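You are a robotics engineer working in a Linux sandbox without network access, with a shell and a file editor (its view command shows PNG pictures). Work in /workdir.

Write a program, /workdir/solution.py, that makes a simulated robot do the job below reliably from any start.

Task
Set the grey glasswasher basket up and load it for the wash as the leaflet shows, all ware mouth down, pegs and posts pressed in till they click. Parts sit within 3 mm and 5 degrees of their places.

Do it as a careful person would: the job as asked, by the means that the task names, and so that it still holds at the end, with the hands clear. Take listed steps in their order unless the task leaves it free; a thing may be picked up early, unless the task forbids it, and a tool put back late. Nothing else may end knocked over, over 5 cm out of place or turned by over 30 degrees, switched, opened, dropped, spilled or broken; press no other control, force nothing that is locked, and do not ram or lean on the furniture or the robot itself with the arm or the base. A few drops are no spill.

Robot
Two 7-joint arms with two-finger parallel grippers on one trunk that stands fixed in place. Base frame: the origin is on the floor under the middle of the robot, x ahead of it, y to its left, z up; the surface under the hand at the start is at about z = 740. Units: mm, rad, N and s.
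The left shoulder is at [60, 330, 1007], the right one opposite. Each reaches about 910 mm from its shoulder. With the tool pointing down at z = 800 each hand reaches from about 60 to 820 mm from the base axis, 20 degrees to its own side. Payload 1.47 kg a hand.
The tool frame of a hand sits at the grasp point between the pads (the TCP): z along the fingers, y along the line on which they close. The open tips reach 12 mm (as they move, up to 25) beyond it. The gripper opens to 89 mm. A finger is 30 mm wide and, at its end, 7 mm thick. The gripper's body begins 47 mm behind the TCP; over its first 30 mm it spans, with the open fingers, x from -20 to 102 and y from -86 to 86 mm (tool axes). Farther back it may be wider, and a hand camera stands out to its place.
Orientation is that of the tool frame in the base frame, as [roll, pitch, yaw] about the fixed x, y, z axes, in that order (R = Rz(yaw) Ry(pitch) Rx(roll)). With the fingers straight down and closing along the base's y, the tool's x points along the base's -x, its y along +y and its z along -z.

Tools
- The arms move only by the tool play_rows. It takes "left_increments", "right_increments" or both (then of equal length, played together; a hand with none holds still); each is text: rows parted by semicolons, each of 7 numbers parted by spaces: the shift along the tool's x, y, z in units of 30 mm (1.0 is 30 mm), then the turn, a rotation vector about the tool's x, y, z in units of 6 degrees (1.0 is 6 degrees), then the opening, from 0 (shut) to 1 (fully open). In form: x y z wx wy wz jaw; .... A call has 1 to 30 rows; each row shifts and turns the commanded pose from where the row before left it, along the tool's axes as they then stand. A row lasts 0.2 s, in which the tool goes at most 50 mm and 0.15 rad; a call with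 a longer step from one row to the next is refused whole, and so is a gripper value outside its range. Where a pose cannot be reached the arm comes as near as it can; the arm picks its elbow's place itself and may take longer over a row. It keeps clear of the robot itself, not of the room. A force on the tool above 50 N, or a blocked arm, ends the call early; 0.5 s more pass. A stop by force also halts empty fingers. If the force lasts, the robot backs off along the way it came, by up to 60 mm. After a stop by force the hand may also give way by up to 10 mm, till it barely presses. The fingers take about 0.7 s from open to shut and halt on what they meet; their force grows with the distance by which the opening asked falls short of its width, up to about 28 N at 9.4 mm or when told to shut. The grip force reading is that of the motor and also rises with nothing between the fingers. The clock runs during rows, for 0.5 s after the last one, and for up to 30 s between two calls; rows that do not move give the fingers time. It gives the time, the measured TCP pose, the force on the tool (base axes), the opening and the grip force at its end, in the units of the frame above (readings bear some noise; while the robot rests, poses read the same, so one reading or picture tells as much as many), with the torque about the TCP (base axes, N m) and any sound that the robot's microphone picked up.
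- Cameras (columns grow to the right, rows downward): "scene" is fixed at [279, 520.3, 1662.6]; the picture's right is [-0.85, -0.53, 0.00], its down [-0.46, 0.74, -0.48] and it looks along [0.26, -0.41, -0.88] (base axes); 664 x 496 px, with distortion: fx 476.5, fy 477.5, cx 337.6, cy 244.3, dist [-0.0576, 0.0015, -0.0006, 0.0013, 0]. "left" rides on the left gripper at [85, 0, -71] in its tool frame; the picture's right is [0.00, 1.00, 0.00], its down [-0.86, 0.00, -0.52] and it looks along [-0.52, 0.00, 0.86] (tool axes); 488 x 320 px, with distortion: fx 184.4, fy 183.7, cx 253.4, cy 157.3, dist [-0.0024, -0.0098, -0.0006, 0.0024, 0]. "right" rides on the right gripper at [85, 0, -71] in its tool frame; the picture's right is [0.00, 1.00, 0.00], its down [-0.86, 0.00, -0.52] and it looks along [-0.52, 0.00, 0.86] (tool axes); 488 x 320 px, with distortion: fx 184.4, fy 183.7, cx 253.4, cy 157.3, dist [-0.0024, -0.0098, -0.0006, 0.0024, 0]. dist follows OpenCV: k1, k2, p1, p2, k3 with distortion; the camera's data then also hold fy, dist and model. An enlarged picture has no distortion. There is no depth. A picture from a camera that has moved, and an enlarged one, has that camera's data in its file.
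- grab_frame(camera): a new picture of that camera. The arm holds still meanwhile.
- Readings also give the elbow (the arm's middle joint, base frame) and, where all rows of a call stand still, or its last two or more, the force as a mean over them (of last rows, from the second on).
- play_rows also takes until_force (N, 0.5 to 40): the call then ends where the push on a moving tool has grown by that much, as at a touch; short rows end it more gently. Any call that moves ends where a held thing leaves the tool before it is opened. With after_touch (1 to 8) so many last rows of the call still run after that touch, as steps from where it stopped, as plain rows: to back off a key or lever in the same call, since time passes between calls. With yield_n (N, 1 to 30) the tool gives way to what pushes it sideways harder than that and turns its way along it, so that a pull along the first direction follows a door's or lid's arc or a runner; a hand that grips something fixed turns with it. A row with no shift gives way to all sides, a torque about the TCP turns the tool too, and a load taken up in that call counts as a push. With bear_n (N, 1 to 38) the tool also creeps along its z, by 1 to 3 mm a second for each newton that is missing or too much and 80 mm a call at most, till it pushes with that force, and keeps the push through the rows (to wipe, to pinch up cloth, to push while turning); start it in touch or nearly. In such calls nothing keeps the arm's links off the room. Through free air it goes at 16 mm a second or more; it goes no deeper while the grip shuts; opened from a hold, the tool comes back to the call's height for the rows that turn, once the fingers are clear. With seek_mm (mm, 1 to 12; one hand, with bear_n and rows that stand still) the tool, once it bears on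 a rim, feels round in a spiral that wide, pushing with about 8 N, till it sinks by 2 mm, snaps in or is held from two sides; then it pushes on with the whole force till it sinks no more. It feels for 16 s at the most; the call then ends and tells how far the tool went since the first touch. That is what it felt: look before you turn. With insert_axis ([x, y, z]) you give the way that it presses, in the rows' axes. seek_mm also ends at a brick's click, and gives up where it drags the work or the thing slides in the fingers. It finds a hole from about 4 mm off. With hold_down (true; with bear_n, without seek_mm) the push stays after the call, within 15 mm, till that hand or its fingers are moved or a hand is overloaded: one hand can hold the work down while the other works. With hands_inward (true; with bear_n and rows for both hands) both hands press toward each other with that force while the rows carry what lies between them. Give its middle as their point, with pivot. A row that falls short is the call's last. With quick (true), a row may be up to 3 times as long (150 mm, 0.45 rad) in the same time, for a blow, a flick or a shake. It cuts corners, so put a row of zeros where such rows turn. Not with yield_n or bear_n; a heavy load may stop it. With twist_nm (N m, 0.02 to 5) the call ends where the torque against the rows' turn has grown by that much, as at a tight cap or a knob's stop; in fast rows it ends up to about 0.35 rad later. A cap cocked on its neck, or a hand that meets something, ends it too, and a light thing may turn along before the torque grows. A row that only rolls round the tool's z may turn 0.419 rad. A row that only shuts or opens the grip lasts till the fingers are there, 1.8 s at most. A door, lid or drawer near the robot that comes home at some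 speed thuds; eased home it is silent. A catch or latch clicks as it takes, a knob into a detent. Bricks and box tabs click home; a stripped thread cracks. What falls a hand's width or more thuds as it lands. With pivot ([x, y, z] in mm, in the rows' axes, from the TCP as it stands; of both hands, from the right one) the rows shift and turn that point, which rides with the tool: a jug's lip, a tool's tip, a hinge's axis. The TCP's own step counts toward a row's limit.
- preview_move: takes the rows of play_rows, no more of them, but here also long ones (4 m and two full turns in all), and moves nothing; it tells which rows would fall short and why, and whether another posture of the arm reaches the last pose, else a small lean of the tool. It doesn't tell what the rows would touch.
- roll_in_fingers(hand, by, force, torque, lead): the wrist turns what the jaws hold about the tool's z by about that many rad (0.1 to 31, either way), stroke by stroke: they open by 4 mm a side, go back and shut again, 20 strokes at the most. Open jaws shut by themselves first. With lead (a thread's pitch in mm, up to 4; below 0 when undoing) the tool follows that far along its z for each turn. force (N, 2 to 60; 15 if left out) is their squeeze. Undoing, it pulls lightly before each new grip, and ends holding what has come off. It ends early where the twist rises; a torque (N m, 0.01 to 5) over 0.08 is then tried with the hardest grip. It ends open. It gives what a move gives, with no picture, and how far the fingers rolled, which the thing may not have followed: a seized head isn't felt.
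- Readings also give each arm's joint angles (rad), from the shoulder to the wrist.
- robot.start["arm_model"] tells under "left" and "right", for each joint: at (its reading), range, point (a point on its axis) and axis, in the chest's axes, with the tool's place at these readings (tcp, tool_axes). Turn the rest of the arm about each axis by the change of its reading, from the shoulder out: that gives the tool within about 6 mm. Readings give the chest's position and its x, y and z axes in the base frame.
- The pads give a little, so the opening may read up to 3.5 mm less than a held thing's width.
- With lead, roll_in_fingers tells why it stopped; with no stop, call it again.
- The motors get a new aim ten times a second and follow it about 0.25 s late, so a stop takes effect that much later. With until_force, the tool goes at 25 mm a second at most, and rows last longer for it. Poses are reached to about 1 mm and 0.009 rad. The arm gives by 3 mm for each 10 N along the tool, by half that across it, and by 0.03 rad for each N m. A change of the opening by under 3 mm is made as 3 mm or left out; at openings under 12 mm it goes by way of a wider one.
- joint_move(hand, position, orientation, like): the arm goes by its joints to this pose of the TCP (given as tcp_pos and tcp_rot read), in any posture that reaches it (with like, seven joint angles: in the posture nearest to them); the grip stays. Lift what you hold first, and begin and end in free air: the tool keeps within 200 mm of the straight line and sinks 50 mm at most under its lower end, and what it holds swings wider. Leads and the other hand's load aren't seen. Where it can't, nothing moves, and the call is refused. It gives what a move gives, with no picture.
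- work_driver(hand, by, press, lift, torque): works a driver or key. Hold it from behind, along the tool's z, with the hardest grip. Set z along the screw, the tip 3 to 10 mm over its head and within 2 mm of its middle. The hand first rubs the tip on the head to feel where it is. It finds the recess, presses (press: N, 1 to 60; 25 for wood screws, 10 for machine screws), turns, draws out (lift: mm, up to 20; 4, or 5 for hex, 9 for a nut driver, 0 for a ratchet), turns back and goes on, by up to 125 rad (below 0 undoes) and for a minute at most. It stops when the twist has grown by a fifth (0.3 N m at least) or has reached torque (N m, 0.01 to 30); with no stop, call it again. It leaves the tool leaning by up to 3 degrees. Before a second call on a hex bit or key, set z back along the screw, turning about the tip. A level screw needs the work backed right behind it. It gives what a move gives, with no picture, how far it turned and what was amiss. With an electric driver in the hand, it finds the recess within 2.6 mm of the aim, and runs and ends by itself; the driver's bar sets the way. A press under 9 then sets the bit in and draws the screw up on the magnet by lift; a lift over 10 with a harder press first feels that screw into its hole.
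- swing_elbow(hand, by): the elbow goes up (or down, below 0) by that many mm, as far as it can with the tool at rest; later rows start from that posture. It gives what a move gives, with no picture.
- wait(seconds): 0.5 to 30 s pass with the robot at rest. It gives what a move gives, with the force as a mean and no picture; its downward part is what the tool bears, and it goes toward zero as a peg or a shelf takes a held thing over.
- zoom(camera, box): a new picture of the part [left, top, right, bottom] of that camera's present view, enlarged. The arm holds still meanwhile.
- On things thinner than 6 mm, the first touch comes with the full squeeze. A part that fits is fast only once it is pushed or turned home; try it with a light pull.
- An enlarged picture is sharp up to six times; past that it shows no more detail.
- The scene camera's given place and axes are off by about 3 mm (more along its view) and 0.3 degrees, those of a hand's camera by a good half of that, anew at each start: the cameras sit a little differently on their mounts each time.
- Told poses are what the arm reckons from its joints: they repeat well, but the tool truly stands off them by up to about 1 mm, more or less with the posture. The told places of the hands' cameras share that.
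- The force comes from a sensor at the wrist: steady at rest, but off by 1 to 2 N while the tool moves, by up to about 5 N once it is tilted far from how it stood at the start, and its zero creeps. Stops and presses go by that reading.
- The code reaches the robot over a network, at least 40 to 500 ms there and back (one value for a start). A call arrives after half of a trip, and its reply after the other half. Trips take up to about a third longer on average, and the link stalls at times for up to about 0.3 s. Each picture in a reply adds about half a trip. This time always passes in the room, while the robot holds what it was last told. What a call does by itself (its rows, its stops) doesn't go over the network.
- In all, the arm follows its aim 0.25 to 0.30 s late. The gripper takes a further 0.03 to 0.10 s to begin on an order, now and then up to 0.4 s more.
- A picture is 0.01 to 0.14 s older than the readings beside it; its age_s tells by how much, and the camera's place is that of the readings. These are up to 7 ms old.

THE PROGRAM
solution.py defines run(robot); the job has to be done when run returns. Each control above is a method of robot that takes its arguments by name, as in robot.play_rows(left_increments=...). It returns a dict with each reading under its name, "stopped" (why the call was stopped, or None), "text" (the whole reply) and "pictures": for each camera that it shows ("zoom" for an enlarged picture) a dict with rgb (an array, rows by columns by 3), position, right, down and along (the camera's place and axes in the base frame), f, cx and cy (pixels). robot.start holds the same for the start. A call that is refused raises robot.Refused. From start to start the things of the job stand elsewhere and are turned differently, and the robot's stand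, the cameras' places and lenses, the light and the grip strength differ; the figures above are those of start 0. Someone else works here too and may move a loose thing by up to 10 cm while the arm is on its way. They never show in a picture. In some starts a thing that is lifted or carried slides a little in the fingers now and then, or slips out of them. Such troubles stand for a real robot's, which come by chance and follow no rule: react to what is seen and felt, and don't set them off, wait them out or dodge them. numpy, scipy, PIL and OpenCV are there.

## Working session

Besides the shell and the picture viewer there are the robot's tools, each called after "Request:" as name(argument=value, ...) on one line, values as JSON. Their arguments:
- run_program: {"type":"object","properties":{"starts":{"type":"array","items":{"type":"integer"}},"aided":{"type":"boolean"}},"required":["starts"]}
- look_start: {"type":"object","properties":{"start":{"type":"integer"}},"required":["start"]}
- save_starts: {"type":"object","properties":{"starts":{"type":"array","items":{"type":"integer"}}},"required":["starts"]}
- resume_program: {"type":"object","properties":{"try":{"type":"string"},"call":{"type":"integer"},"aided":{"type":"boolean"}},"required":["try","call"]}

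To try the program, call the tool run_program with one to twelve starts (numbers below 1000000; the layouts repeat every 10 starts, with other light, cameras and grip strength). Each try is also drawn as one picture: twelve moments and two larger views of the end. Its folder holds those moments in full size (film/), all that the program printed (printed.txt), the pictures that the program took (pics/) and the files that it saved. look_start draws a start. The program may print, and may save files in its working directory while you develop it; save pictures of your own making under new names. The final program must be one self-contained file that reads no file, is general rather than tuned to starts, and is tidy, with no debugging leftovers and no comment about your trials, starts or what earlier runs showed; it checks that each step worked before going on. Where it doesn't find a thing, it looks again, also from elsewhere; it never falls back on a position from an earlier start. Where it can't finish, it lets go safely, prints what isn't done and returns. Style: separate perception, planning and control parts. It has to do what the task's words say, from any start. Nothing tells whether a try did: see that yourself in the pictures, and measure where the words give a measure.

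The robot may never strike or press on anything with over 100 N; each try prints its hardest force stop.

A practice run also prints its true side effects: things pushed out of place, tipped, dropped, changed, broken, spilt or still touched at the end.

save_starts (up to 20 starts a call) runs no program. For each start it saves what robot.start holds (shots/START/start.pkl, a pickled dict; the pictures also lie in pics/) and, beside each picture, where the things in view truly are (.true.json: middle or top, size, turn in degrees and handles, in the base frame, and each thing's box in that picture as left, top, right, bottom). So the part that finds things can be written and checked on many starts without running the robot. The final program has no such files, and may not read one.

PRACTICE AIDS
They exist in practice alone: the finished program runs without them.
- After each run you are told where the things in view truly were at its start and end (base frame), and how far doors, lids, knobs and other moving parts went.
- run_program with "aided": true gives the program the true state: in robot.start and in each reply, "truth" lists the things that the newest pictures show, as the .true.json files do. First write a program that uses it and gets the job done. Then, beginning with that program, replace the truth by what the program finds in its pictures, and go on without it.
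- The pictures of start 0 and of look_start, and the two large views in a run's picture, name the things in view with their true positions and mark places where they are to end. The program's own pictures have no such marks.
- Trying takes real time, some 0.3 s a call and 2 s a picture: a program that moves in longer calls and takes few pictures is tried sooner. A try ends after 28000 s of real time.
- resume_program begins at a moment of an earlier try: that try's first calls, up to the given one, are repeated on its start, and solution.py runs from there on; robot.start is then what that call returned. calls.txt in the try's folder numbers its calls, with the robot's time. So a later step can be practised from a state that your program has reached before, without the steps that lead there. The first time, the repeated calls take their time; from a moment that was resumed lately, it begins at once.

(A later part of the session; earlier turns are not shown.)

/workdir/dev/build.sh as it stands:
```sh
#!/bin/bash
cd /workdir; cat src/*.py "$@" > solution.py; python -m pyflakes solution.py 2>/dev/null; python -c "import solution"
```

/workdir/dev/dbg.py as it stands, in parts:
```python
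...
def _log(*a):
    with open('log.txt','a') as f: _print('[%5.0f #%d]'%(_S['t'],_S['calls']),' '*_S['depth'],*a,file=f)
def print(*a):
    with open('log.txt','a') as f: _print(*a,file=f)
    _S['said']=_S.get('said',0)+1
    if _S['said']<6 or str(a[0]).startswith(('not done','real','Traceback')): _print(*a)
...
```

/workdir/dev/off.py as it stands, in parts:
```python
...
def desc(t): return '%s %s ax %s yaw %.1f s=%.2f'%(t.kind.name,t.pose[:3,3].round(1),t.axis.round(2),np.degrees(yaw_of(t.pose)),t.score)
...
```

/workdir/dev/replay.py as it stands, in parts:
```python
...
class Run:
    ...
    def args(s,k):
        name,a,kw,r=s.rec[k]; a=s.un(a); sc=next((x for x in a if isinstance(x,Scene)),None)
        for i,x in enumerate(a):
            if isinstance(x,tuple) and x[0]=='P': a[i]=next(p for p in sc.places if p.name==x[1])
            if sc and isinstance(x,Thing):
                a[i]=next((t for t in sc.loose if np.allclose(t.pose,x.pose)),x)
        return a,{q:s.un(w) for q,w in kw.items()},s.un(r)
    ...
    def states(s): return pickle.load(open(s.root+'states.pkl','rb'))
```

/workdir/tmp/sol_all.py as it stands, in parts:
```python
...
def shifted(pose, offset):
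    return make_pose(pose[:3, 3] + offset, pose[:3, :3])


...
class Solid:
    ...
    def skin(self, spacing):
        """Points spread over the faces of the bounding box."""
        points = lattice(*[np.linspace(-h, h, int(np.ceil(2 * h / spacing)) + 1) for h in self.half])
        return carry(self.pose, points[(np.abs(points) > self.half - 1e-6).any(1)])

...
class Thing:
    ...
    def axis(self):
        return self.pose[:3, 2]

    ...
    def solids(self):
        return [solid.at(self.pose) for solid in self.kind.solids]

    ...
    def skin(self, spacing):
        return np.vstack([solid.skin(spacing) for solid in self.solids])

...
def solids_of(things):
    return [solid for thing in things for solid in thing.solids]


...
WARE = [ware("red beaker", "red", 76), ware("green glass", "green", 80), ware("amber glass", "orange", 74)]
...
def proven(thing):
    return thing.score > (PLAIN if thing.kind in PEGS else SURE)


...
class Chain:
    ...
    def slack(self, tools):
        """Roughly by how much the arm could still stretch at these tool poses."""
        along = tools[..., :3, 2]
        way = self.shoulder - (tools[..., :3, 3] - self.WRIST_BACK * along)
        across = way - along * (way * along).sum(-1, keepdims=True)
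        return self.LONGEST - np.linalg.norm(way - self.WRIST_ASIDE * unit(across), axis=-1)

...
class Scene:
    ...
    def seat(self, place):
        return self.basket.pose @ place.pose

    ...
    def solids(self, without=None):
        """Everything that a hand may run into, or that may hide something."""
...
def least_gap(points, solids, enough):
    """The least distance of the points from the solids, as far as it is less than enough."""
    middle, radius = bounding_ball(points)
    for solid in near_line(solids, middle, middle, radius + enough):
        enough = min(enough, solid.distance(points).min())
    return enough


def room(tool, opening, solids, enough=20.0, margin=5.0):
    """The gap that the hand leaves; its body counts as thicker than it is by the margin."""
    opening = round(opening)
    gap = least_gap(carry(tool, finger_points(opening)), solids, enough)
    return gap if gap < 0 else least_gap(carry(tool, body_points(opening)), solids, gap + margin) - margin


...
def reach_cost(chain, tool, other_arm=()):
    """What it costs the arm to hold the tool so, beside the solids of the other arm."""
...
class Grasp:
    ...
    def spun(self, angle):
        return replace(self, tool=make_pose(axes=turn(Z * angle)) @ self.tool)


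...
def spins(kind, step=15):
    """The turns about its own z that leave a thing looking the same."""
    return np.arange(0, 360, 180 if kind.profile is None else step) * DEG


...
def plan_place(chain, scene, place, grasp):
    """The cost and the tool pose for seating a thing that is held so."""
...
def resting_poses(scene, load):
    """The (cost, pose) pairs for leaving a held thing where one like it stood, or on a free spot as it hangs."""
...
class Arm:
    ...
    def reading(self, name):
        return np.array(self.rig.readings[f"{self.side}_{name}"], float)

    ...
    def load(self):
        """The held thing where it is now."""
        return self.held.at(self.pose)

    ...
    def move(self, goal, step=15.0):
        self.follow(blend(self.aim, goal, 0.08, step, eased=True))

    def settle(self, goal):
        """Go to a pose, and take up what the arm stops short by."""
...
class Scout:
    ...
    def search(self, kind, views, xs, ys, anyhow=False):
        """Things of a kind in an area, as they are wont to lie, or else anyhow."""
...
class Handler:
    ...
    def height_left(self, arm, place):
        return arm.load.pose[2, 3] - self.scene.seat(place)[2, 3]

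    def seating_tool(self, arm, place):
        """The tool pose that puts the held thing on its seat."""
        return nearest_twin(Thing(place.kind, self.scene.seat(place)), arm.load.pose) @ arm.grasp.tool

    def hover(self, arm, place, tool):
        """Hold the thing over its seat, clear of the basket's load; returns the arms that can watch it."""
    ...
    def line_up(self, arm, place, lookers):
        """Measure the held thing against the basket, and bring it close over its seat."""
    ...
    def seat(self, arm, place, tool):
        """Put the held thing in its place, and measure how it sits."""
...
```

View /workdir/tmp/a.png

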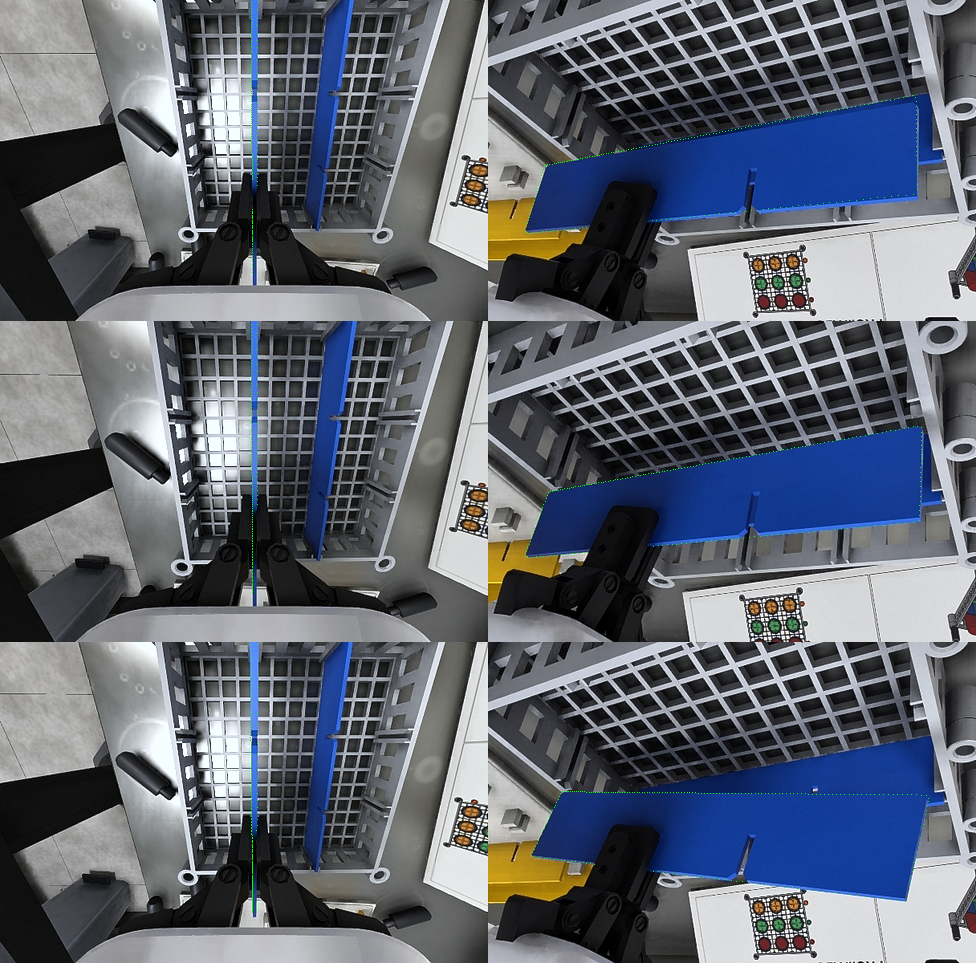

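```bash
cd /workdir && ls runs/*/log.txt | wc -l; cat > /tmp/a2.py <<'E'
import glob,re
n=0
for f in sorted(glob.glob('/workdir/runs/0[12]*/log.txt')):
    L=open(f).read().split('\n'); i=0
    for i,l in enumerate(L):
        if '> seat' in l and 'divider' in l:
            n+=1; out=[];last=None
            for m in L[i+1:i+70]:
                if '] > ' in re.sub(' +',' ',m): break
                if 'find_in_hand' in m: last=m
                g=re.search(r'feel .*\] 5 -> ([\d.]+) of ([\d.]+) f5 F=\[(.*?)\]',m)
                if g: out.append((float(g[1]),float(g[2]),g[3].split()[-1]))
                if 'measure ' in m: out.append(m.split('ERR')[1][:45])
            if len([o for o in out if isinstance(o,tuple)])>1: print(f.split('/')[3],l.split('seat')[1][:75],last.split('->')[1][-62:],out)
print(n)
E
python /tmp/a2.py | cut -c1-380
```

```text
41
019_start40  right far long divider <T [589.2 100.1 798.4] z[-0.  0. -1.] x[0. 1. 0.]> der [590.5 100.6 842.7] ax[-0.    0.01  1.  ] yaw90.0 s0.95>   [(11.7, 51.1, '0.1'), (3.6, 42.4, '0.1'), (39.1, 41.5, '4.1'), ' [-0.05 -0.71  0.25] 0.9mm 0.4deg s0.98 click']
019_start44  right right cross divider <T [605.3 -34.5 798.1] z[ 0.  0. -1.] x[1. 0. 0. ss divider [605.3 -34.9 848. ] ax[-0. -0.  1.] yaw0.4 s0.86>   [(14.4, 56.0, '-0.5'), (1.4, 44.3, '1.1'), (42.6, 45.0, '0.7'), ' [-0.33  0.34  0.43] 0.7mm 0.1deg s0.89 click']
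021_start50  right right cross divider <T [555.   63.7 797.7] z[-0. -0. -1.] x[ 1. -0.  s divider [554.1  63.1 860.1] ax[-0.  0.  1.] yaw-0.1 s0.76>   [(29.4, 68.0, '-0.1'), (3.1, 40.9, '0.8'), (2.8, 40.0, '1.2'), (1.5, 38.7, '1.2'), (2.8, 38.8, '1.1')]
021_start50  right right cross divider <T [554.5  63.6 797.9] z[ 0.  0. -1.] x[-1. -0.  r [554.2  63.8 849. ] ax[-0.   -0.01  1.  ] yaw-179.9 s0.79>   [(13.1, 56.9, '-0.4'), (4.8, 46.0, '-0.1'), (3.6, 43.6, '1.1'), (2.8, 42.1, '-0.4'), (4.0, 42.0, '0.5')]
021_start50  right right cross divider <T [557.7  64.7 800.5] z[-0.03  0.01 -1.  ] x[ 1 cross divider [554.9  63.7 847.9] ax[0. 0. 1.] yaw0.1 s0.78>   [(12.4, 55.8, '1.'), (1.8, 44.8, '1.2'), (3.5, 44.6, '0.6'), (1.8, 43.0, '0.7'), (3.3, 43.3, '1.3')]
021_start50  right right cross divider <T [550.5  64.3 800.9] z[ 0.09 -0.01 -1.  ] x[-1  divider [554.4  63.7 848.1] ax[-0. -0.  1.] yaw179.7 s0.79>   [(14.7, 56.0, '0.2'), (3.2, 43.3, '0.4'), (2.2, 42.0, '0.8'), (5.5, 42.0, '0.9'), (3.0, 37.9, '-0.1')]
021_start50  right right cross divider <T [561.4  64.6 800. ] z[-0.11  0.01 -0.99] x[ 0 der [554.5  63.6 847.2] ax[ 0.01 -0.    1.  ] yaw-0.1 s0.74>   [(10.3, 55.0, '-0.1'), (1.9, 46.5, '0.2'), (2.1, 46.7, '0.'), (1.2, 47.3, '0.2'), (3.3, 48.0, '0.8')]
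021_start50  right right cross divider <T [545.8  63.  800.4] z[ 0.21 -0.01 -0.98] x[-0 er [554.8  63.8 847.9] ax[ 0.   -0.01  1.  ] yaw179.7 s0.77>   [(12.5, 55.8, '-0.6'), (4.4, 45.3, '0.2'), (4.0, 43.1, '0.2'), (3.8, 42.5, '1.7'), (2.1, 40.3, '1.4')]
021_start50  right right cross divider <T [564.1  65.2 798.8] z[-0.2   0.01 -0.98] x[ 0 s divider [555.   63.6 848.5] ax[-0.  0.  1.] yaw-0.1 s0.78>   [(13.1, 56.4, '0.9'), (2.4, 45.3, '0.7'), (2.6, 45.2, '0.8'), (2.3, 44.7, '0.8'), (3.5, 44.7, '0.7')]
021_start50  right right cross divider <T [565.6  62.8 798.7] z[-0.26  0.01 -0.97] x[ 0 der [555.3  63.8 848.6] ax[-0.   -0.01  1.  ] yaw-0.3 s0.74>   [(14.6, 56.5, '1.6'), (2.5, 44.2, '0.8'), (2.2, 43.9, '1.2'), (1.3, 43.1, '0.9'), (3.5, 43.5, '-0.4')]
021_start50  right right cross divider <T [544.3  63.7 799.4] z[ 0.28 -0.02 -0.96] x[-0  divider [554.6  63.3 848.6] ax[-0. -0.  1.] yaw179.9 s0.76>   [(14.1, 56.5, '0.3'), (4.0, 45.4, '0.3'), (1.6, 43.1, '0.7'), (3.1, 43.5, '0.8'), (2.5, 42.0, '0.7')]
021_start50  right right cross divider <T [546.4  64.4 798.4] z[ 0.3  -0.01 -0.95] x[-0 divider [554.9  64.1 849.3] ax[-0.  0.  1.] yaw-180.0 s0.76>   [(13.5, 57.2, '0.7'), (5.9, 45.5, '0.9'), (2.8, 42.0, '0.5'), (3.0, 41.3, '1.6'), (1.9, 39.9, '0.9')]
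021_start50  right right cross divider <T [544.5  64.3 798.2] z[ 0.34 -0.01 -0.94] x[-0  divider [554.4  64.1 847.9] ax[-0.  0.  1.] yaw180.0 s0.76>   [(12.0, 55.7, '0.2'), (2.9, 46.2, '2.3'), (2.8, 44.8, '1.1'), (2.3, 44.1, '1.1'), (1.7, 43.1, '1.1')]
021_start50  right right cross divider <T [541.7  64.1 798.1] z[ 0.39 -0.01 -0.92] x[-0  divider [555.2  64.  848.6] ax[-0. -0.  1.] yaw180.0 s0.81>   [(13.4, 56.5, '0.6'), (1.8, 45.2, '0.5'), (3.2, 45.6, '2.'), (3.0, 44.2, '1.1'), (3.4, 44.3, '0.2')]
021_start50  right right cross divider <T [540.1  63.1 798. ] z[ 0.42 -0.   -0.91] x[-0 ider [555.4  63.9 848.2] ax[0.01 0.   1.  ] yaw-180.0 s0.79>   [(13.1, 56.1, '1.8'), (1.4, 44.6, '0.7'), (3.5, 45.0, '1.4'), (1.7, 43.4, '0.1'), (3.9, 43.4, '0.9')]
021_start50  right right cross divider <T [543.9  63.6 798.3] z[ 0.45 -0.   -0.89] x[-0 divider [555.   63.5 847.7] ax[-0.  0.  1.] yaw-179.7 s0.78>   [(12.9, 55.2, '0.9'), (2.7, 44.8, '1.5'), (2.7, 43.5, '1.'), (3.3, 42.9, '0.9'), (2.2, 41.4, '1.')]
021_start50  right right cross divider <T [542.   63.7 798.5] z[ 0.49  0.   -0.87] x[-0 oss divider [554.4  63.5 848.6] ax[0. 0. 1.] yaw179.8 s0.74>   [(14.6, 56.5, '1.'), (3.4, 44.4, '0.2'), (4.6, 43.7, '0.3'), (4.7, 41.9, '0.'), (7.8, 40.0, '0.4')]
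021_start50  left right cross divider <T [615.4  63.8 797.4] z[-0.2   0.   -0.98] x[ 0.  divider [555.2  63.5 847.2] ax[-0.  0.  1.] yaw179.7 s0.84>   [(25.2, 55.1, '0.2'), (12.8, 32.0, '1.6'), (1.5, 21.2, '1.2'), (1.8, 21.3, '1.6'), (2.4, 21.5, '0.6')]
021_start57  right right cross divider <T [605.1 -36.5 799.5] z[-0.  0. -1.] x[ 1.  0.  ss divider [605.3 -36.8 848.7] ax[-0.  0.  1.] yaw0.0 s0.85>   [(13.7, 56.3, '1.1'), (2.5, 44.2, '1.7'), (1.7, 42.9, '1.'), (2.3, 43.0, '1.1'), (3.5, 43.1, '0.4')]
021_start57  right right cross divider <T [605.4 -36.7 803. ] z[-0.03  0.   -1.  ] x[-1 r [604.4 -36.1 848.6] ax[ 0.   -0.01  1.  ] yaw-179.8 s0.82>   [(13.6, 56.0, '-0.6'), (4.1, 43.8, '-0.6'), (4.7, 41.5, '0.4'), (3.9, 38.8, '-0.5'), (6.6, 38.0, '-0.7')]
021_start57  right right cross divider <T [604.3 -36.3 802.5] z[-0.01 -0.   -1.  ] x[ 1 cross divider [604.5 -36.4 848.3] ax[0. 0. 1.] yaw0.1 s0.84>   [(14.9, 55.9, '0.'), (2.7, 43.5, '1.3'), (2.9, 41.9, '0.2'), (3.2, 42.4, '1.5'), (3.4, 41.5, '0.6')]
021_start57  right right cross divider <T [603.5 -36.6 801.9] z[ 0.12  0.   -0.99] x[-0  divider [604.7 -36.9 848.7] ax[-0. -0.  1.] yaw179.9 s0.83>   [(14.4, 56.3, '0.1'), (4.8, 44.7, '-0.4'), (4.0, 42.2, '-0.5'), (2.6, 40.1, '0.3'), (5.0, 39.5, '-0.7')]
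021_start57  right right cross divider <T [608.7 -36.6 801.8] z[-0.17  0.   -0.99] x[ 0 s divider [605.  -36.8 848.1] ax[-0.  0.  1.] yaw-0.0 s0.83>   [(13.4, 55.7, '0.8'), (2.5, 44.7, '-0.1'), (2.7, 43.9, '1.6'), (2.0, 42.6, '1.6'), (2.7, 42.4, '-0.4')]
021_start57  right right cross divider <T [613.4 -36.5 801. ] z[-0.24  0.   -0.97] x[ 0 cross divider [604.2 -35.9 848.4] ax[0. 0. 1.] yaw0.3 s0.83>   [(13.1, 55.3, '1.2'), (4.3, 44.9, '0.4'), (3.9, 43.3, '0.6'), (3.6, 41.8, '0.4'), (3.4, 40.7, '1.6')]
021_start57  right right cross divider <T [598.3 -36.6 799.5] z[ 0.27 -0.   -0.96] x[-0 oss divider [604.8 -36.7 848.4] ax[0. 0. 1.] yaw179.8 s0.79>   [(12.9, 56.0, '-0.9'), (3.8, 45.1, '-1.'), (3.9, 44.0, '-0.9'), (4.1, 42.3, '-1.2'), (4.7, 41.0, '-1.')]
021_start57  right right cross divider <T [595.8 -36.6 798. ] z[ 0.33 -0.   -0.94] x[-0  divider [604.7 -36.2 848.7] ax[-0.  0.  1.] yaw179.9 s0.78>   [(14.5, 56.3, '0.2'), (2.2, 43.7, '-1.2'), (5.0, 44.1, '0.4'), (3.6, 41.5, '0.1'), (3.0, 40.0, '0.4')]
021_start57  right right cross divider <T [596.8 -36.7 797.8] z[ 0.41 -0.   -0.91] x[-0 divider [604.9 -36.5 847.7] ax[-0.  0.  1.] yaw-179.7 s0.77>   [(12.4, 55.3, '-0.2'), (3.0, 44.5, '0.1'), (3.9, 44.1, '0.1'), (2.5, 41.9, '-0.3'), (2.9, 41.2, '-0.2')]
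021_start57  right right cross divider <T [594.  -36.8 798.4] z[ 0.47  0.   -0.88] x[-0 r [604.9 -36.8 848.3] ax[ 0.   -0.01  1.  ] yaw-179.8 s0.73>   [(12.8, 55.9, '-0.7'), (2.8, 45.1, '-0.4'), (4.7, 44.1, '-0.8'), (2.6, 41.5, '-1.1'), (4.1, 41.1, '-0.7')]
021_start57  right right cross divider <T [589.2 -36.9 797.9] z[ 0.52  0.   -0.86] x[-0 divider [604.4 -36.4 847.9] ax[ 0. -0.  1.] yaw-179.8 s0.71>   [(11.3, 55.5, '-0.3'), (2.4, 45.7, '0.3'), (3.1, 44.7, '0.5'), (4.0, 44.6, '0.4'), (1.5, 42.2, '-0.3')]
021_start57  right right cross divider <T [590.4 -37.3 797.5] z[ 0.58  0.01 -0.81] x[-0 r [604.6 -36.4 848.8] ax[ 0.01 -0.    1.  ] yaw-179.8 s0.75>   [(13.8, 56.4, '-0.5'), (3.0, 44.4, '-1.'), (3.7, 43.8, '-0.2'), (3.2, 42.0, '-0.5'), (3.1, 41.2, '0.6')]
021_start57  right right cross divider <T [592.  -37.1 798. ] z[ 0.62  0.01 -0.78] x[-0 divider [604.9 -36.  848.6] ax[-0.  0.  1.] yaw-179.9 s0.80>   [(13.2, 56.2, '-0.9'), (4.3, 45.2, '-0.3'), (9.5, 42.9, '-1.1'), (5.0, 35.9, '-0.4'), (2.6, 33.6, '-0.7')]
021_start59  right far long divider <T [589.9   0.5 798. ] z[-0. -0. -1.] x[-0.01  1.    divider [589.5   1.6 855. ] ax[-0. -0.  1.] yaw-89.7 s0.79>   [(22.1, 63.3, '-0.2'), (42.0, 43.5, '3.7'), ' [-0.2  -0.68 -0.1 ] 0.8mm 0.3deg s0.93 click']
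022_start30  left right cross divider <T [617.9  63.3 798.4] z[-0.22 -0.   -0.98] x[ 0. r [556.8  63.1 859.6] ax[-0.   -0.01  1.  ] yaw-179.7 s0.86>   [(25.3, 67.2, '0.5'), (42.4, 44.0, '2.2'), ' [-1.34 -0.2  -0.45] 1.5mm 0.9deg s0.77 click']
025_start45  right near long divider <T [619.6 114.  797.8] z[-0.    0.21 -0.98] x[0.   der [620.1 149.3 845. ] ax[-0.01 -0.02  1.  ] yaw90.0 s0.99>   [(27.6, 53.0, '1.2'), (5.7, 27.1, '1.5'), (1.5, 23.3, '1.'), (7.1, 23.2, '1.9'), (1.9, 17.5, '0.4')]
209
```

```bash
cd /workdir && sed -n 78,84p runs/025_start45/calls.txt | cut -c1-120; python - <<'E'
import pickle
print(list(pickle.load(open('/workdir/runs/025_start45/states.pkl','rb'))))
E
cat > dev/x1.py <<'E'
RESUME=('025_start45',81)
def AFTER(job):
    sc=job.scene; h=job.handler; arm=job.rig.right; place=sc.places[1]
    _,tool=plan_place(arm.chain,sc,place,arm.grasp)
    lookers=h.hover(arm,place,tool)
    for off in [0*X,0.7*X,-0.7*X,0.8*Y,-0.8*Y,-1.4*X,1.4*X,-2.1*X,2.1*X,1.6*Y,-1.6*Y,2.4*Y,-2.4*Y]:
        h.line_up(arm,place,lookers)
        over=shifted(h.seating_tool(arm,place),Z*(place.entry+4)+sc.seat(place)[:3,:3]@off)
        arm.settle(over); t0,f0=arm.reading('torque'),arm.reading('force'); a0=arm.aim
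        out=[]
        for d in (3,2,2,2):
            arm.move(shifted(arm.aim,-Z*d)); dt=arm.reading('torque')-t0
            out.append('%.1f T%s F%s'%(h.height_left(arm,place)-place.entry,dt.round(2),(arm.reading('force')-f0).round(1)))
            if np.linalg.norm(dt)>0.12: break
        _log('EXP',off,'ax',arm.load.axis.round(3),' | '.join(out))
        arm.move(shifted(a0,Z*6))
E
dev/build.sh dev/dbg.py dev/x1.py
```

```text
78 193.8 s play_rows
79 197.8 s play_rows
80 199.0 s play_rows
81 201.0 s play_rows
82 205.9 s play_rows
83 207.5 s play_rows
84 208.6 s preview_move
[39, 55, 68, 81, 109, 116]
```

Request:
resume_program(try="025_start45", call=81)

```text
start 45: the program ran to its end; ended at 398 s after 218 calls; force stops 0; side effects: gr long1 is still touched; picture: runs/026_start45/film.png
truly, at the start (base frame, mm): 
truly, at the end (base frame, mm): 
real 339 s, sim 398 s, 0 lines
```

```bash
cd /workdir && grep -E "EXP" runs/026_start45/log.txt | cut -c1-330; grep find_in_hand runs/026_start45/log.txt | cut -c1-130 | head -40
```

```text
[  232 #106]  EXP [0. 0. 0.] ax [ 0. -0.  1.] 1.0 T[-0.02  0.02  0.01] F[0.1 0.2 0.2] | -1.5 T[-0.04  0.01  0.01] F[0.1 0.3 0.1] | -2.8 T[0.15 0.01 0.02] F[ 0.  -1.3  1.3]
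[  240 #115]  EXP [0.7 0.  0. ] ax [ 0.   -0.01  1.  ] 1.4 T[0.02 0.01 0.  ] F[ 0.  -0.1  0.3] | -0.6 T[0.06 0.01 0.01] F[-0.1 -0.8  0.9] | -1.3 T[0.23 0.02 0.03] F[-0.2 -1.5  2.5]
[  262 #140]  EXP [-0.7 -0.  -0. ] ax [-0. -0.  1.] 0.6 T[ 0.03 -0.02  0.  ] F[-0.1 -0.2  0.1] | -2.1 T[ 0.   -0.03 -0.01] F[-0.2  0.1 -0.1] | -3.5 T[-0.07  0.03 -0.02] F[-0.8  0.3  0.3] | -6.0 T[0.01 0.01 0.01] F[ 0.   0.  -0.1]
[  269 #148]  EXP [0.  0.8 0. ] ax [-0. -0.  1.] -0.1 T[-0.02  0.01  0.01] F[0.  0.1 0.1] | -2.2 T[-0.01  0.01  0.  ] F[0.  0.  0.2] | -4.3 T[-0.02  0.01  0.  ] F[0.  0.1 0.2] | -6.3 T[ 0.01 -0.02 -0.01] F[-0.2 -0.1  0.1]
[  281 #162]  EXP [-0.  -0.8 -0. ] ax [-0. -0.  1.] 0.8 T[0.04 0.01 0.01] F[ 0.  -0.2 -0.1] | -1.1 T[0.05 0.   0.  ] F[-0.1 -0.3 -0.1] | -1.6 T[ 0.1   0.06 -0.04] F[-1.3 -1.3  2.7]
[  294 #177]  EXP [-1.4 -0.  -0. ] ax [-0. -0.  1.] 0.7 T[0.02 0.   0.  ] F[ 0.  -0.2 -0.2] | -0.3 T[-0.02  0.03  0.  ] F[0.2 0.  0. ] | -2.8 T[-0.01  0.   -0.01] F[0.  0.7 0. ] | -5.0 T[ 0.02  0.07 -0.09] F[-0.4  0.2  0.1]
[  304 #189]  EXP [1.4 0.  0. ] ax [-0.   -0.01  1.  ] 0.3 T[-0.03 -0.01  0.  ] F[-0.1  0.1  0.1] | -0.5 T[0.16 0.   0.03] F[-0.3 -1.2  1.9]
[  317 #204]  EXP [-2.1 -0.  -0. ] ax [-0.  0.  1.] 0.5 T[0.01 0.05 0.  ] F[ 0.4  0.  -0.1] | -1.5 T[0.   0.06 0.01] F[ 0.5  0.1 -0.3] | -3.6 T[0.05 0.02 0.01] F[ 0.3  1.2 -0.2] | -5.5 T[0.03 0.03 0.02] F[ 0.4  0.9 -0.2]
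[  329 #218]  EXP [2.1 0.  0. ] ax [-0.   -0.01  1.  ] 0.3 T[-0.01  0.01  0.01] F[ 0.1  0.1 -0.2] | -0.1 T[0.07 0.01 0.04] F[-0.2 -0.6  0.9] | -1.2 T[0.24 0.06 0.04] F[-0.4 -1.9  2.6]
[  351 #243]  EXP [0.  1.6 0. ] ax [0.   0.01 1.  ] 0.5 T[0.05 0.03 0.  ] F[ 0.2 -0.3 -0.1] | -1.3 T[ 0.03 -0.03 -0.01] F[-0.1 -0.2  0.3] | -2.8 T[0.09 0.03 0.03] F[ 0.1 -0.6  0.3] | -5.9 T[ 0.01 -0.03  0.04] F[ 0.7 -0.4 -0.5]
[  370 #266]  EXP [-0.  -1.6 -0. ] ax [-0.   -0.01  1.  ] 1.3 T[ 0.05 -0.04 -0.01] F[-0.2 -0.3 -0.1] | -1.0 T[0.04 0.03 0.01] F[ 0.  -0.2  0.1] | -1.8 T[ 0.04  0.06 -0.02] F[-1.6 -0.4  2. ] | -2.0 T[ 0.08  0.15 -0.05] F[-3.7 -1.4  5.3]
[  386 #285]  EXP [0.  2.4 0. ] ax [-0.   -0.01  1.  ] 1.3 T[-0.05  0.01  0.  ] F[0.  0.3 0.1] | -0.8 T[-0.06  0.02  0.  ] F[0.1 0.4 0.1] | -2.3 T[ 0.14 -0.03 -0.01] F[-0.2 -1.3  1.1]
[  397 #298]  EXP [-0.  -2.4 -0. ] ax [-0.  0.  1.] 0.7 T[ 0.07 -0.01  0.  ] F[-0.1 -0.3 -0.2] | 0.3 T[-0.18 -0.02 -0.04] F[-0.8 -0.3  3.3]
[  215 #88]  find_in_hand r3 [v1 v2] -> <long divider [620.2 148.1 854. ] ax[0.03 0.01 1.  ] yaw89.9 s0.92>  
[  217 #91]  find_in_hand r6 [v3 v4] -> <long divider [619.4 148.9 844.5] ax[-0.01 -0.01  1.  ] yaw89.9 s0.94>  
[  221 #95]  find_in_hand r9 [v5 v6] -> <long divider [620.9 149.3 844.8] ax[ 0. -0.  1.] yaw89.9 s0.97>  
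[  225 #100]  find_in_hand r12 [v7 v8] -> <long divider [619.4 149.9 843.1] ax[0. 0. 1.] yaw89.9 s0.98>  
[  233 #109]  find_in_hand r15 [v9 v10] -> <long divider [619.7 149.5 845.6] ax[ 0. -0.  1.] yaw89.9 s0.97>  
[  241 #118]  find_in_hand r18 [v11 v12] -> <long divider [619.3 150.6 845.2] ax[ 0. -0.  1.] yaw90.0 s0.91>  
[  245 #123]  find_in_hand r21 [v13 v14] -> <long divider [619.6 150.5 844.3] ax[-0.01  0.    1.  ] yaw90.4 s0.89>  
[  248 #126]  find_in_hand r24 [v15 v16] -> <long divider [619.7 149.5 844.5] ax[ 0.02 -0.    1.  ] yaw89.9 s0.98>  
[  252 #131]  find_in_hand r27 [v17 v18] -> <long divider [620.9 149.8 843.7] ax[0.   0.01 1.  ] yaw89.9 s0.93>  
[  263 #143]  find_in_hand r30 [v19 v20] -> <long divider [619.8 149.1 845.6] ax[-0. -0.  1.] yaw89.9 s0.98>  
[  270 #151]  find_in_hand r33 [v21 v22] -> <long divider [619.2 149.3 845.7] ax[-0. -0.  1.] yaw90.0 s0.96>  
[  274 #156]  find_in_hand r36 [v23 v24] -> <long divider [620.5 149.5 842.7] ax[0.   0.01 1.  ] yaw90.0 s0.98>  
[  282 #165]  find_in_hand r39 [v25 v26] -> <long divider [621.6 149.8 845.6] ax[-0. -0.  1.] yaw90.0 s0.97>  
[  286 #170]  find_in_hand r42 [v27 v28] -> <long divider [620.5 149.3 843.8] ax[-0. -0.  1.] yaw90.0 s0.91>  
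[  295 #180]  find_in_hand r45 [v29 v30] -> <long divider [619.2 148.1 846.2] ax[-0. -0.  1.] yaw90.4 s0.98>  
[  299 #185]  find_in_hand r48 [v31 v32] -> <long divider [620.2 149.8 844.6] ax[-0.  0.  1.] yaw90.0 s0.98>  
[  305 #192]  find_in_hand r51 [v33 v34] -> <long divider [619.6 150.8 845.2] ax[-0.  0.  1.] yaw90.0 s0.97>  
[  309 #197]  find_in_hand r54 [v35 v36] -> <long divider [619.9 149.6 843.2] ax[-0.  0.  1.] yaw90.0 s0.98>  
[  318 #207]  find_in_hand r57 [v37 v38] -> <long divider [619.8 147.8 845.9] ax[-0.  0.  1.] yaw90.0 s0.98>  
[  322 #212]  find_in_hand r60 [v39 v40] -> <long divider [620.  149.7 843.1] ax[-0.  0.  1.] yaw90.0 s0.98>  
[  330 #221]  find_in_hand r63 [v41 v42] -> <long divider [619.2 151.8 842.6] ax[0.01 0.02 1.  ] yaw90.5 s0.96>  
[  334 #226]  find_in_hand r66 [v43 v44] -> <long divider [620.  149.7 843.7] ax[0.01 0.   1.  ] yaw90.4 s0.96>  
[  338 #231]  find_in_hand r69 [v45 v46] -> <long divider [619.6 149.9 843.9] ax[0.01 0.   1.  ] yaw90.4 s0.97>  
[  342 #236]  find_in_hand r72 [v47 v48] -> <long divider [620.1 149.5 844.5] ax[0. 0. 1.] yaw90.3 s0.89>  
[  352 #246]  find_in_hand r75 [v49 v50] -> <long divider [619.  150.2 846.3] ax[0. 0. 1.] yaw89.8 s0.97>  
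[  356 #251]  find_in_hand r78 [v51 v52] -> <long divider [620.4 149.9 843.6] ax[0.01 0.   1.  ] yaw89.8 s0.95>  
[  358 #254]  find_in_hand r81 [v53 v54] -> <long divider [620.4 149.8 844. ] ax[-0. -0.  1.] yaw89.8 s0.95>  
[  360 #257]  find_in_hand r84 [v55 v56] -> <long divider [620.3 149.9 844. ] ax[-0. -0.  1.] yaw89.8 s0.95>  
[  371 #269]  find_in_hand r87 [v57 v58] -> <long divider [621.1 148.7 842.5] ax[0.01 0.01 1.  ] yaw90.4 s0.94>  
[  376 #274]  find_in_hand r90 [v59 v60] -> <long divider [619.4 149.8 843.8] ax[ 0. -0.  1.] yaw90.4 s0.98>  
[  380 #279]  find_in_hand r93 [v61 v62] -> <long divider [619.5 149.3 845. ] ax[-0. -0.  1.] yaw90.1 s0.96>  
[  387 #288]  find_in_hand r96 [v63 v64] -> <long divider [617.1 149.7 845.5] ax[-0. -0.  1.] yaw90.2 s0.98>  
[  391 #293]  find_in_hand r99 [v65 v66] -> <long divider [619.9 150.  844.6] ax[-0. -0.  1.] yaw90.1 s0.95>  
```

```bash
cd /workdir/dev && cat > /tmp/a1.py <<'E'
from replay import *
r=Run('025_start45'); a,kw,res=r.args(80); ch,sc,pl,g=a
print(g.tool,g.width,g.opening)
for sp in spins(pl.kind):
    t=sc.seat(pl)@g.spun(sp).tool
    print(t[:3,3],t[:3,2],t[:3,0],ch.slack(t),reach_cost(ch,t),room(t,g.opening,sc.solids(pl)),room(t,g.width,sc.solids(pl)))
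a,kw,res=r.args(82); ch,sc,load,g=a
print([desc(t) for t in sc.vacated]); 
for t in sc.loose:
    if t.kind not in WARE: print(desc(t))
things=solids_of(t for t in sc.loose if proven(t))
for c,p in resting_poses(sc,load):
    t=p@g.tool; print(t[:3,3],t[:3,2],t[:3,0],least_gap(Thing(load.kind,p).skin(12),things,2),ch.slack(t),reach_cost(ch,t),room(t,g.opening,sc.solids()),room(t,g.width,sc.solids()))
E
PYTHONPATH=.:$PYTHONPATH python /tmp/a1.py; grep -n "^SURE\|^PLAIN\|^GLIMPSED\|^CLEARLY" ../src/*.py; grep -n -A4 "def proven" ../src/*.py
```

```text
[[  1.     0.     0.03 -29.84]
 [  0.    -1.     0.     0.27]
 [  0.03  -0.    -1.     3.65]
 [  0.     0.     0.     1.  ]] 4.4 16.4
[619.76 119.8  797.64] [-0.    0.03 -1.  ] [-0.    1.    0.03] -10.35259932981944 inf 20.0 20.0
[620.24 179.47 797.64] [ 0.   -0.03 -1.  ] [ 0.   -1.    0.03] -59.73045288030585 inf 20.0 20.0
['long divider [ 636.4 -171.7  794.2] ax [ 0. -0.  1.] yaw 85.3 s=0.96', 'long divider [ 686.1 -175.4  794.5] ax [0. 0. 1.] yaw 85.3 s=0.95']
cross divider [ 785.7 -183.6  794.2] ax [-0.01  0.    1.  ] yaw 85.1 s=0.79
cross divider [ 736.1 -178.8  794.2] ax [-0.  0.  1.] yaw 85.2 s=0.76
red peg [569.7 -44.8 758.1] ax [-0.79 -0.61 -0.05] yaw -52.4 s=0.95
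red peg [ 504.7 -351.   755. ] ax [-0.01 -0.87 -0.49] yaw -3.4 s=0.76
green peg [ 456.2 -179.7  749.5] ax [-0.09  1.    0.02] yaw 5.1 s=0.98
orange peg [ 500.6 -268.6  756.5] ax [-0.99  0.14 -0.06] yaw -83.0 s=0.93
post [ 854.2 -106.4  752.5] ax [ 0.92  0.39 -0.01] yaw -66.7 s=0.99
post [ 458.7 -106.3  752.4] ax [0.09 1.   0.  ] yaw -5.0 s=0.96
post [539.  -62.  763.9] ax [-0.1   0.96 -0.24] yaw 7.9 s=0.96
post [509.2 128.  751.3] ax [-0.71  0.71  0.  ] yaw 45.1 s=0.94
post [ 694.8 -195.6  749.6] ax [0.01 0.99 0.15] yaw 5.1 s=0.73
post [ 634.7 -266.5  748.2] ax [0.1  0.98 0.18] yaw -2.9 s=0.69
post [ 738.6 -262.6  757.6] ax [ 0.13  0.98 -0.18] yaw -7.9 s=0.57
post [777.3 220.6 791.3] ax [ 0.01 -0.98  0.19] yaw 2.1 s=0.48
post [ 648.5 -123.1  755.3] ax [ 0.07  1.   -0.04] yaw -4.0 s=0.47
post [ 750.1 -150.2  767.9] ax [ 0.03  0.9  -0.44] yaw 3.1 s=0.44
[ 633.74 -201.46  797.81] [-0.    0.03 -1.  ] [0.08 1.   0.03] -5.893292209015511 115.63945861034017 0.06918491372845592 3.087104963786599 3.539198372886295
[ 639.18 -142.03  797.85] [-0.01 -0.03 -1.  ] [-0.08 -1.    0.03] -5.893292209015511 89.75183011016054 0.15920216509760732 20.0 20.0
[ 683.42 -205.16  798.19] [-0.    0.03 -1.  ] [0.08 1.   0.03] -4.97981002871407 68.21513910807312 0.07074623446592969 11.774859641535556 12.232412921789095
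[ 688.85 -145.73  798.17] [-0.   -0.03 -1.  ] [-0.08 -1.    0.03] -4.979810028714073 44.153202639528104 0.1541355255776277 4.231607751145658 4.558650000197149
../src/30_perception.py:231:GLIMPSED = 0.4      # the share of its outline that shows a thing to be where it is expected
../src/30_perception.py:232:SURE = 0.65         # the share that has to be found for a thing to count as seen
../src/30_perception.py:233:PLAIN = 0.8         # the same for a peg, which has look-alikes
../src/30_perception.py:234:CLEARLY = 0.1       # the gain in that share that tells one fit from another
../src/30_perception.py:305:def proven(thing):
../src/30_perception.py-306-    return thing.score > (PLAIN if thing.kind in PEGS else SURE)
../src/30_perception.py-307-
../src/30_perception.py-308-
../src/30_perception.py-309-def support(thing, views, blockers=()):
```

```bash
cd /workdir/runs/025_start41 && grep -n -vE "^\[" log.txt | head -40 | cut -c1-150; grep -n -E "INJECT|SKIP" log.txt | cut -c1-200
```

```text
312:orange peg: the orange peg has slipped from the fingers
320:orange peg: the orange peg is not in its place
334:orange peg: the orange peg lies where it can't be taken
345:orange peg: the orange peg lies where it can't be taken
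396:right red beaker: the left hand did not get there
398:right red beaker: the red beaker has slipped from the fingers
419:right red beaker: the left hand did not get there
423:right red beaker: the left hand did not get there
427:right red beaker: the left hand did not get there
431:right red beaker: the left hand did not get there
435:right red beaker: the left hand did not get there
439:right red beaker: the left hand did not get there
443:right red beaker: the left hand did not get there
447:right red beaker: the left hand did not get there
451:right red beaker: the left hand did not get there
480:left red beaker: the red beaker has slipped from the fingers
487:left red beaker: the red beaker is not in its place
508:left red beaker: the left hand did not get there
515:left red beaker: the left hand did not get there
522:left red beaker: the left hand did not get there
529:left red beaker: the left hand did not get there
563:left red beaker: the basket is not where it was
579:left red beaker: the left hand did not get there
601:right green glass: the green glass has slipped from the fingers
681:middle green glass: the left hand did not get there
683:middle green glass: the green glass has slipped from the fingers
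727:right amber glass: the basket is not where it was
769:middle amber glass: the amber glass has shifted in the fingers
780:middle amber glass: the basket is not where it was
791:middle amber glass: the basket is not where it was
803:middle amber glass: the basket is not where it was
814:middle amber glass: the basket is not where it was
825:middle amber glass: the basket is not where it was
837:middle amber glass: the basket is not where it was
848:middle amber glass: the basket is not where it was
859:middle amber glass: the basket is not where it was
872:middle amber glass: the amber glass can't be made out in the hand
904:middle amber glass: it did not go in
911:left amber glass: the amber glass has slipped from the fingers
931:left amber glass: the basket is not where it was
311:[  741 #339]   INJECT <orange peg [484.9 124.1 833.3] ax[0.   0.01 1.  ] yaw-165.1 s0.96>
369:[ 1036 #430]  SKIP orange peg lost truth: []
397:[ 1118 #450]  INJECT <red beaker [540.9 327.8 887.9] ax[ 0.15 -0.    0.99] yaw59.9 s0.87>
452:[ 1250 #488]  SKIP right red beaker stuck truth: []
479:[ 1320 #522]   INJECT <red beaker [616.8  84.1 843.3] ax[-0. -0.  1.] yaw-13.2 s0.87>
581:[ 1637 #662]  SKIP left red beaker stuck truth: []
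600:[ 1704 #684]   INJECT <green glass [568.  -44.2 843.9] ax[0. 0. 1.] yaw-25.8 s0.90>
682:[ 1930 #798]  INJECT <green glass [542.8 168.6 843.4] ax[ 0.01 -0.    1.  ] yaw-8.2 s0.66>
700:[ 2054 #861]  SKIP middle green glass lost truth: []
710:[ 2162 #914]  SKIP left green glass lost truth: []
905:[ 2687 #1196]  SKIP middle amber glass stuck truth: []
910:[ 2692 #1198]   INJECT <amber glass [520.8  66.9 951.7] ax[0.04 0.04 1.  ] yaw62.0 s0.58>
1072:[ 3062 #1375]   INJECT <post [428.1 -82.1 861.9] ax[-0.93  0.36  0.05] yaw69.6 s0.81>
1207:[ 3440 #1536]   INJECT <post [ 539.3 -131.5  872.6] ax[-0.78 -0.59  0.2 ] yaw130.2 s0.92>
1285:[ 3677 #1623]   INJECT <post [ 592.8 -197.2  922.7] ax[-0.46 -0.58  0.67] yaw-91.8 s0.85>
```

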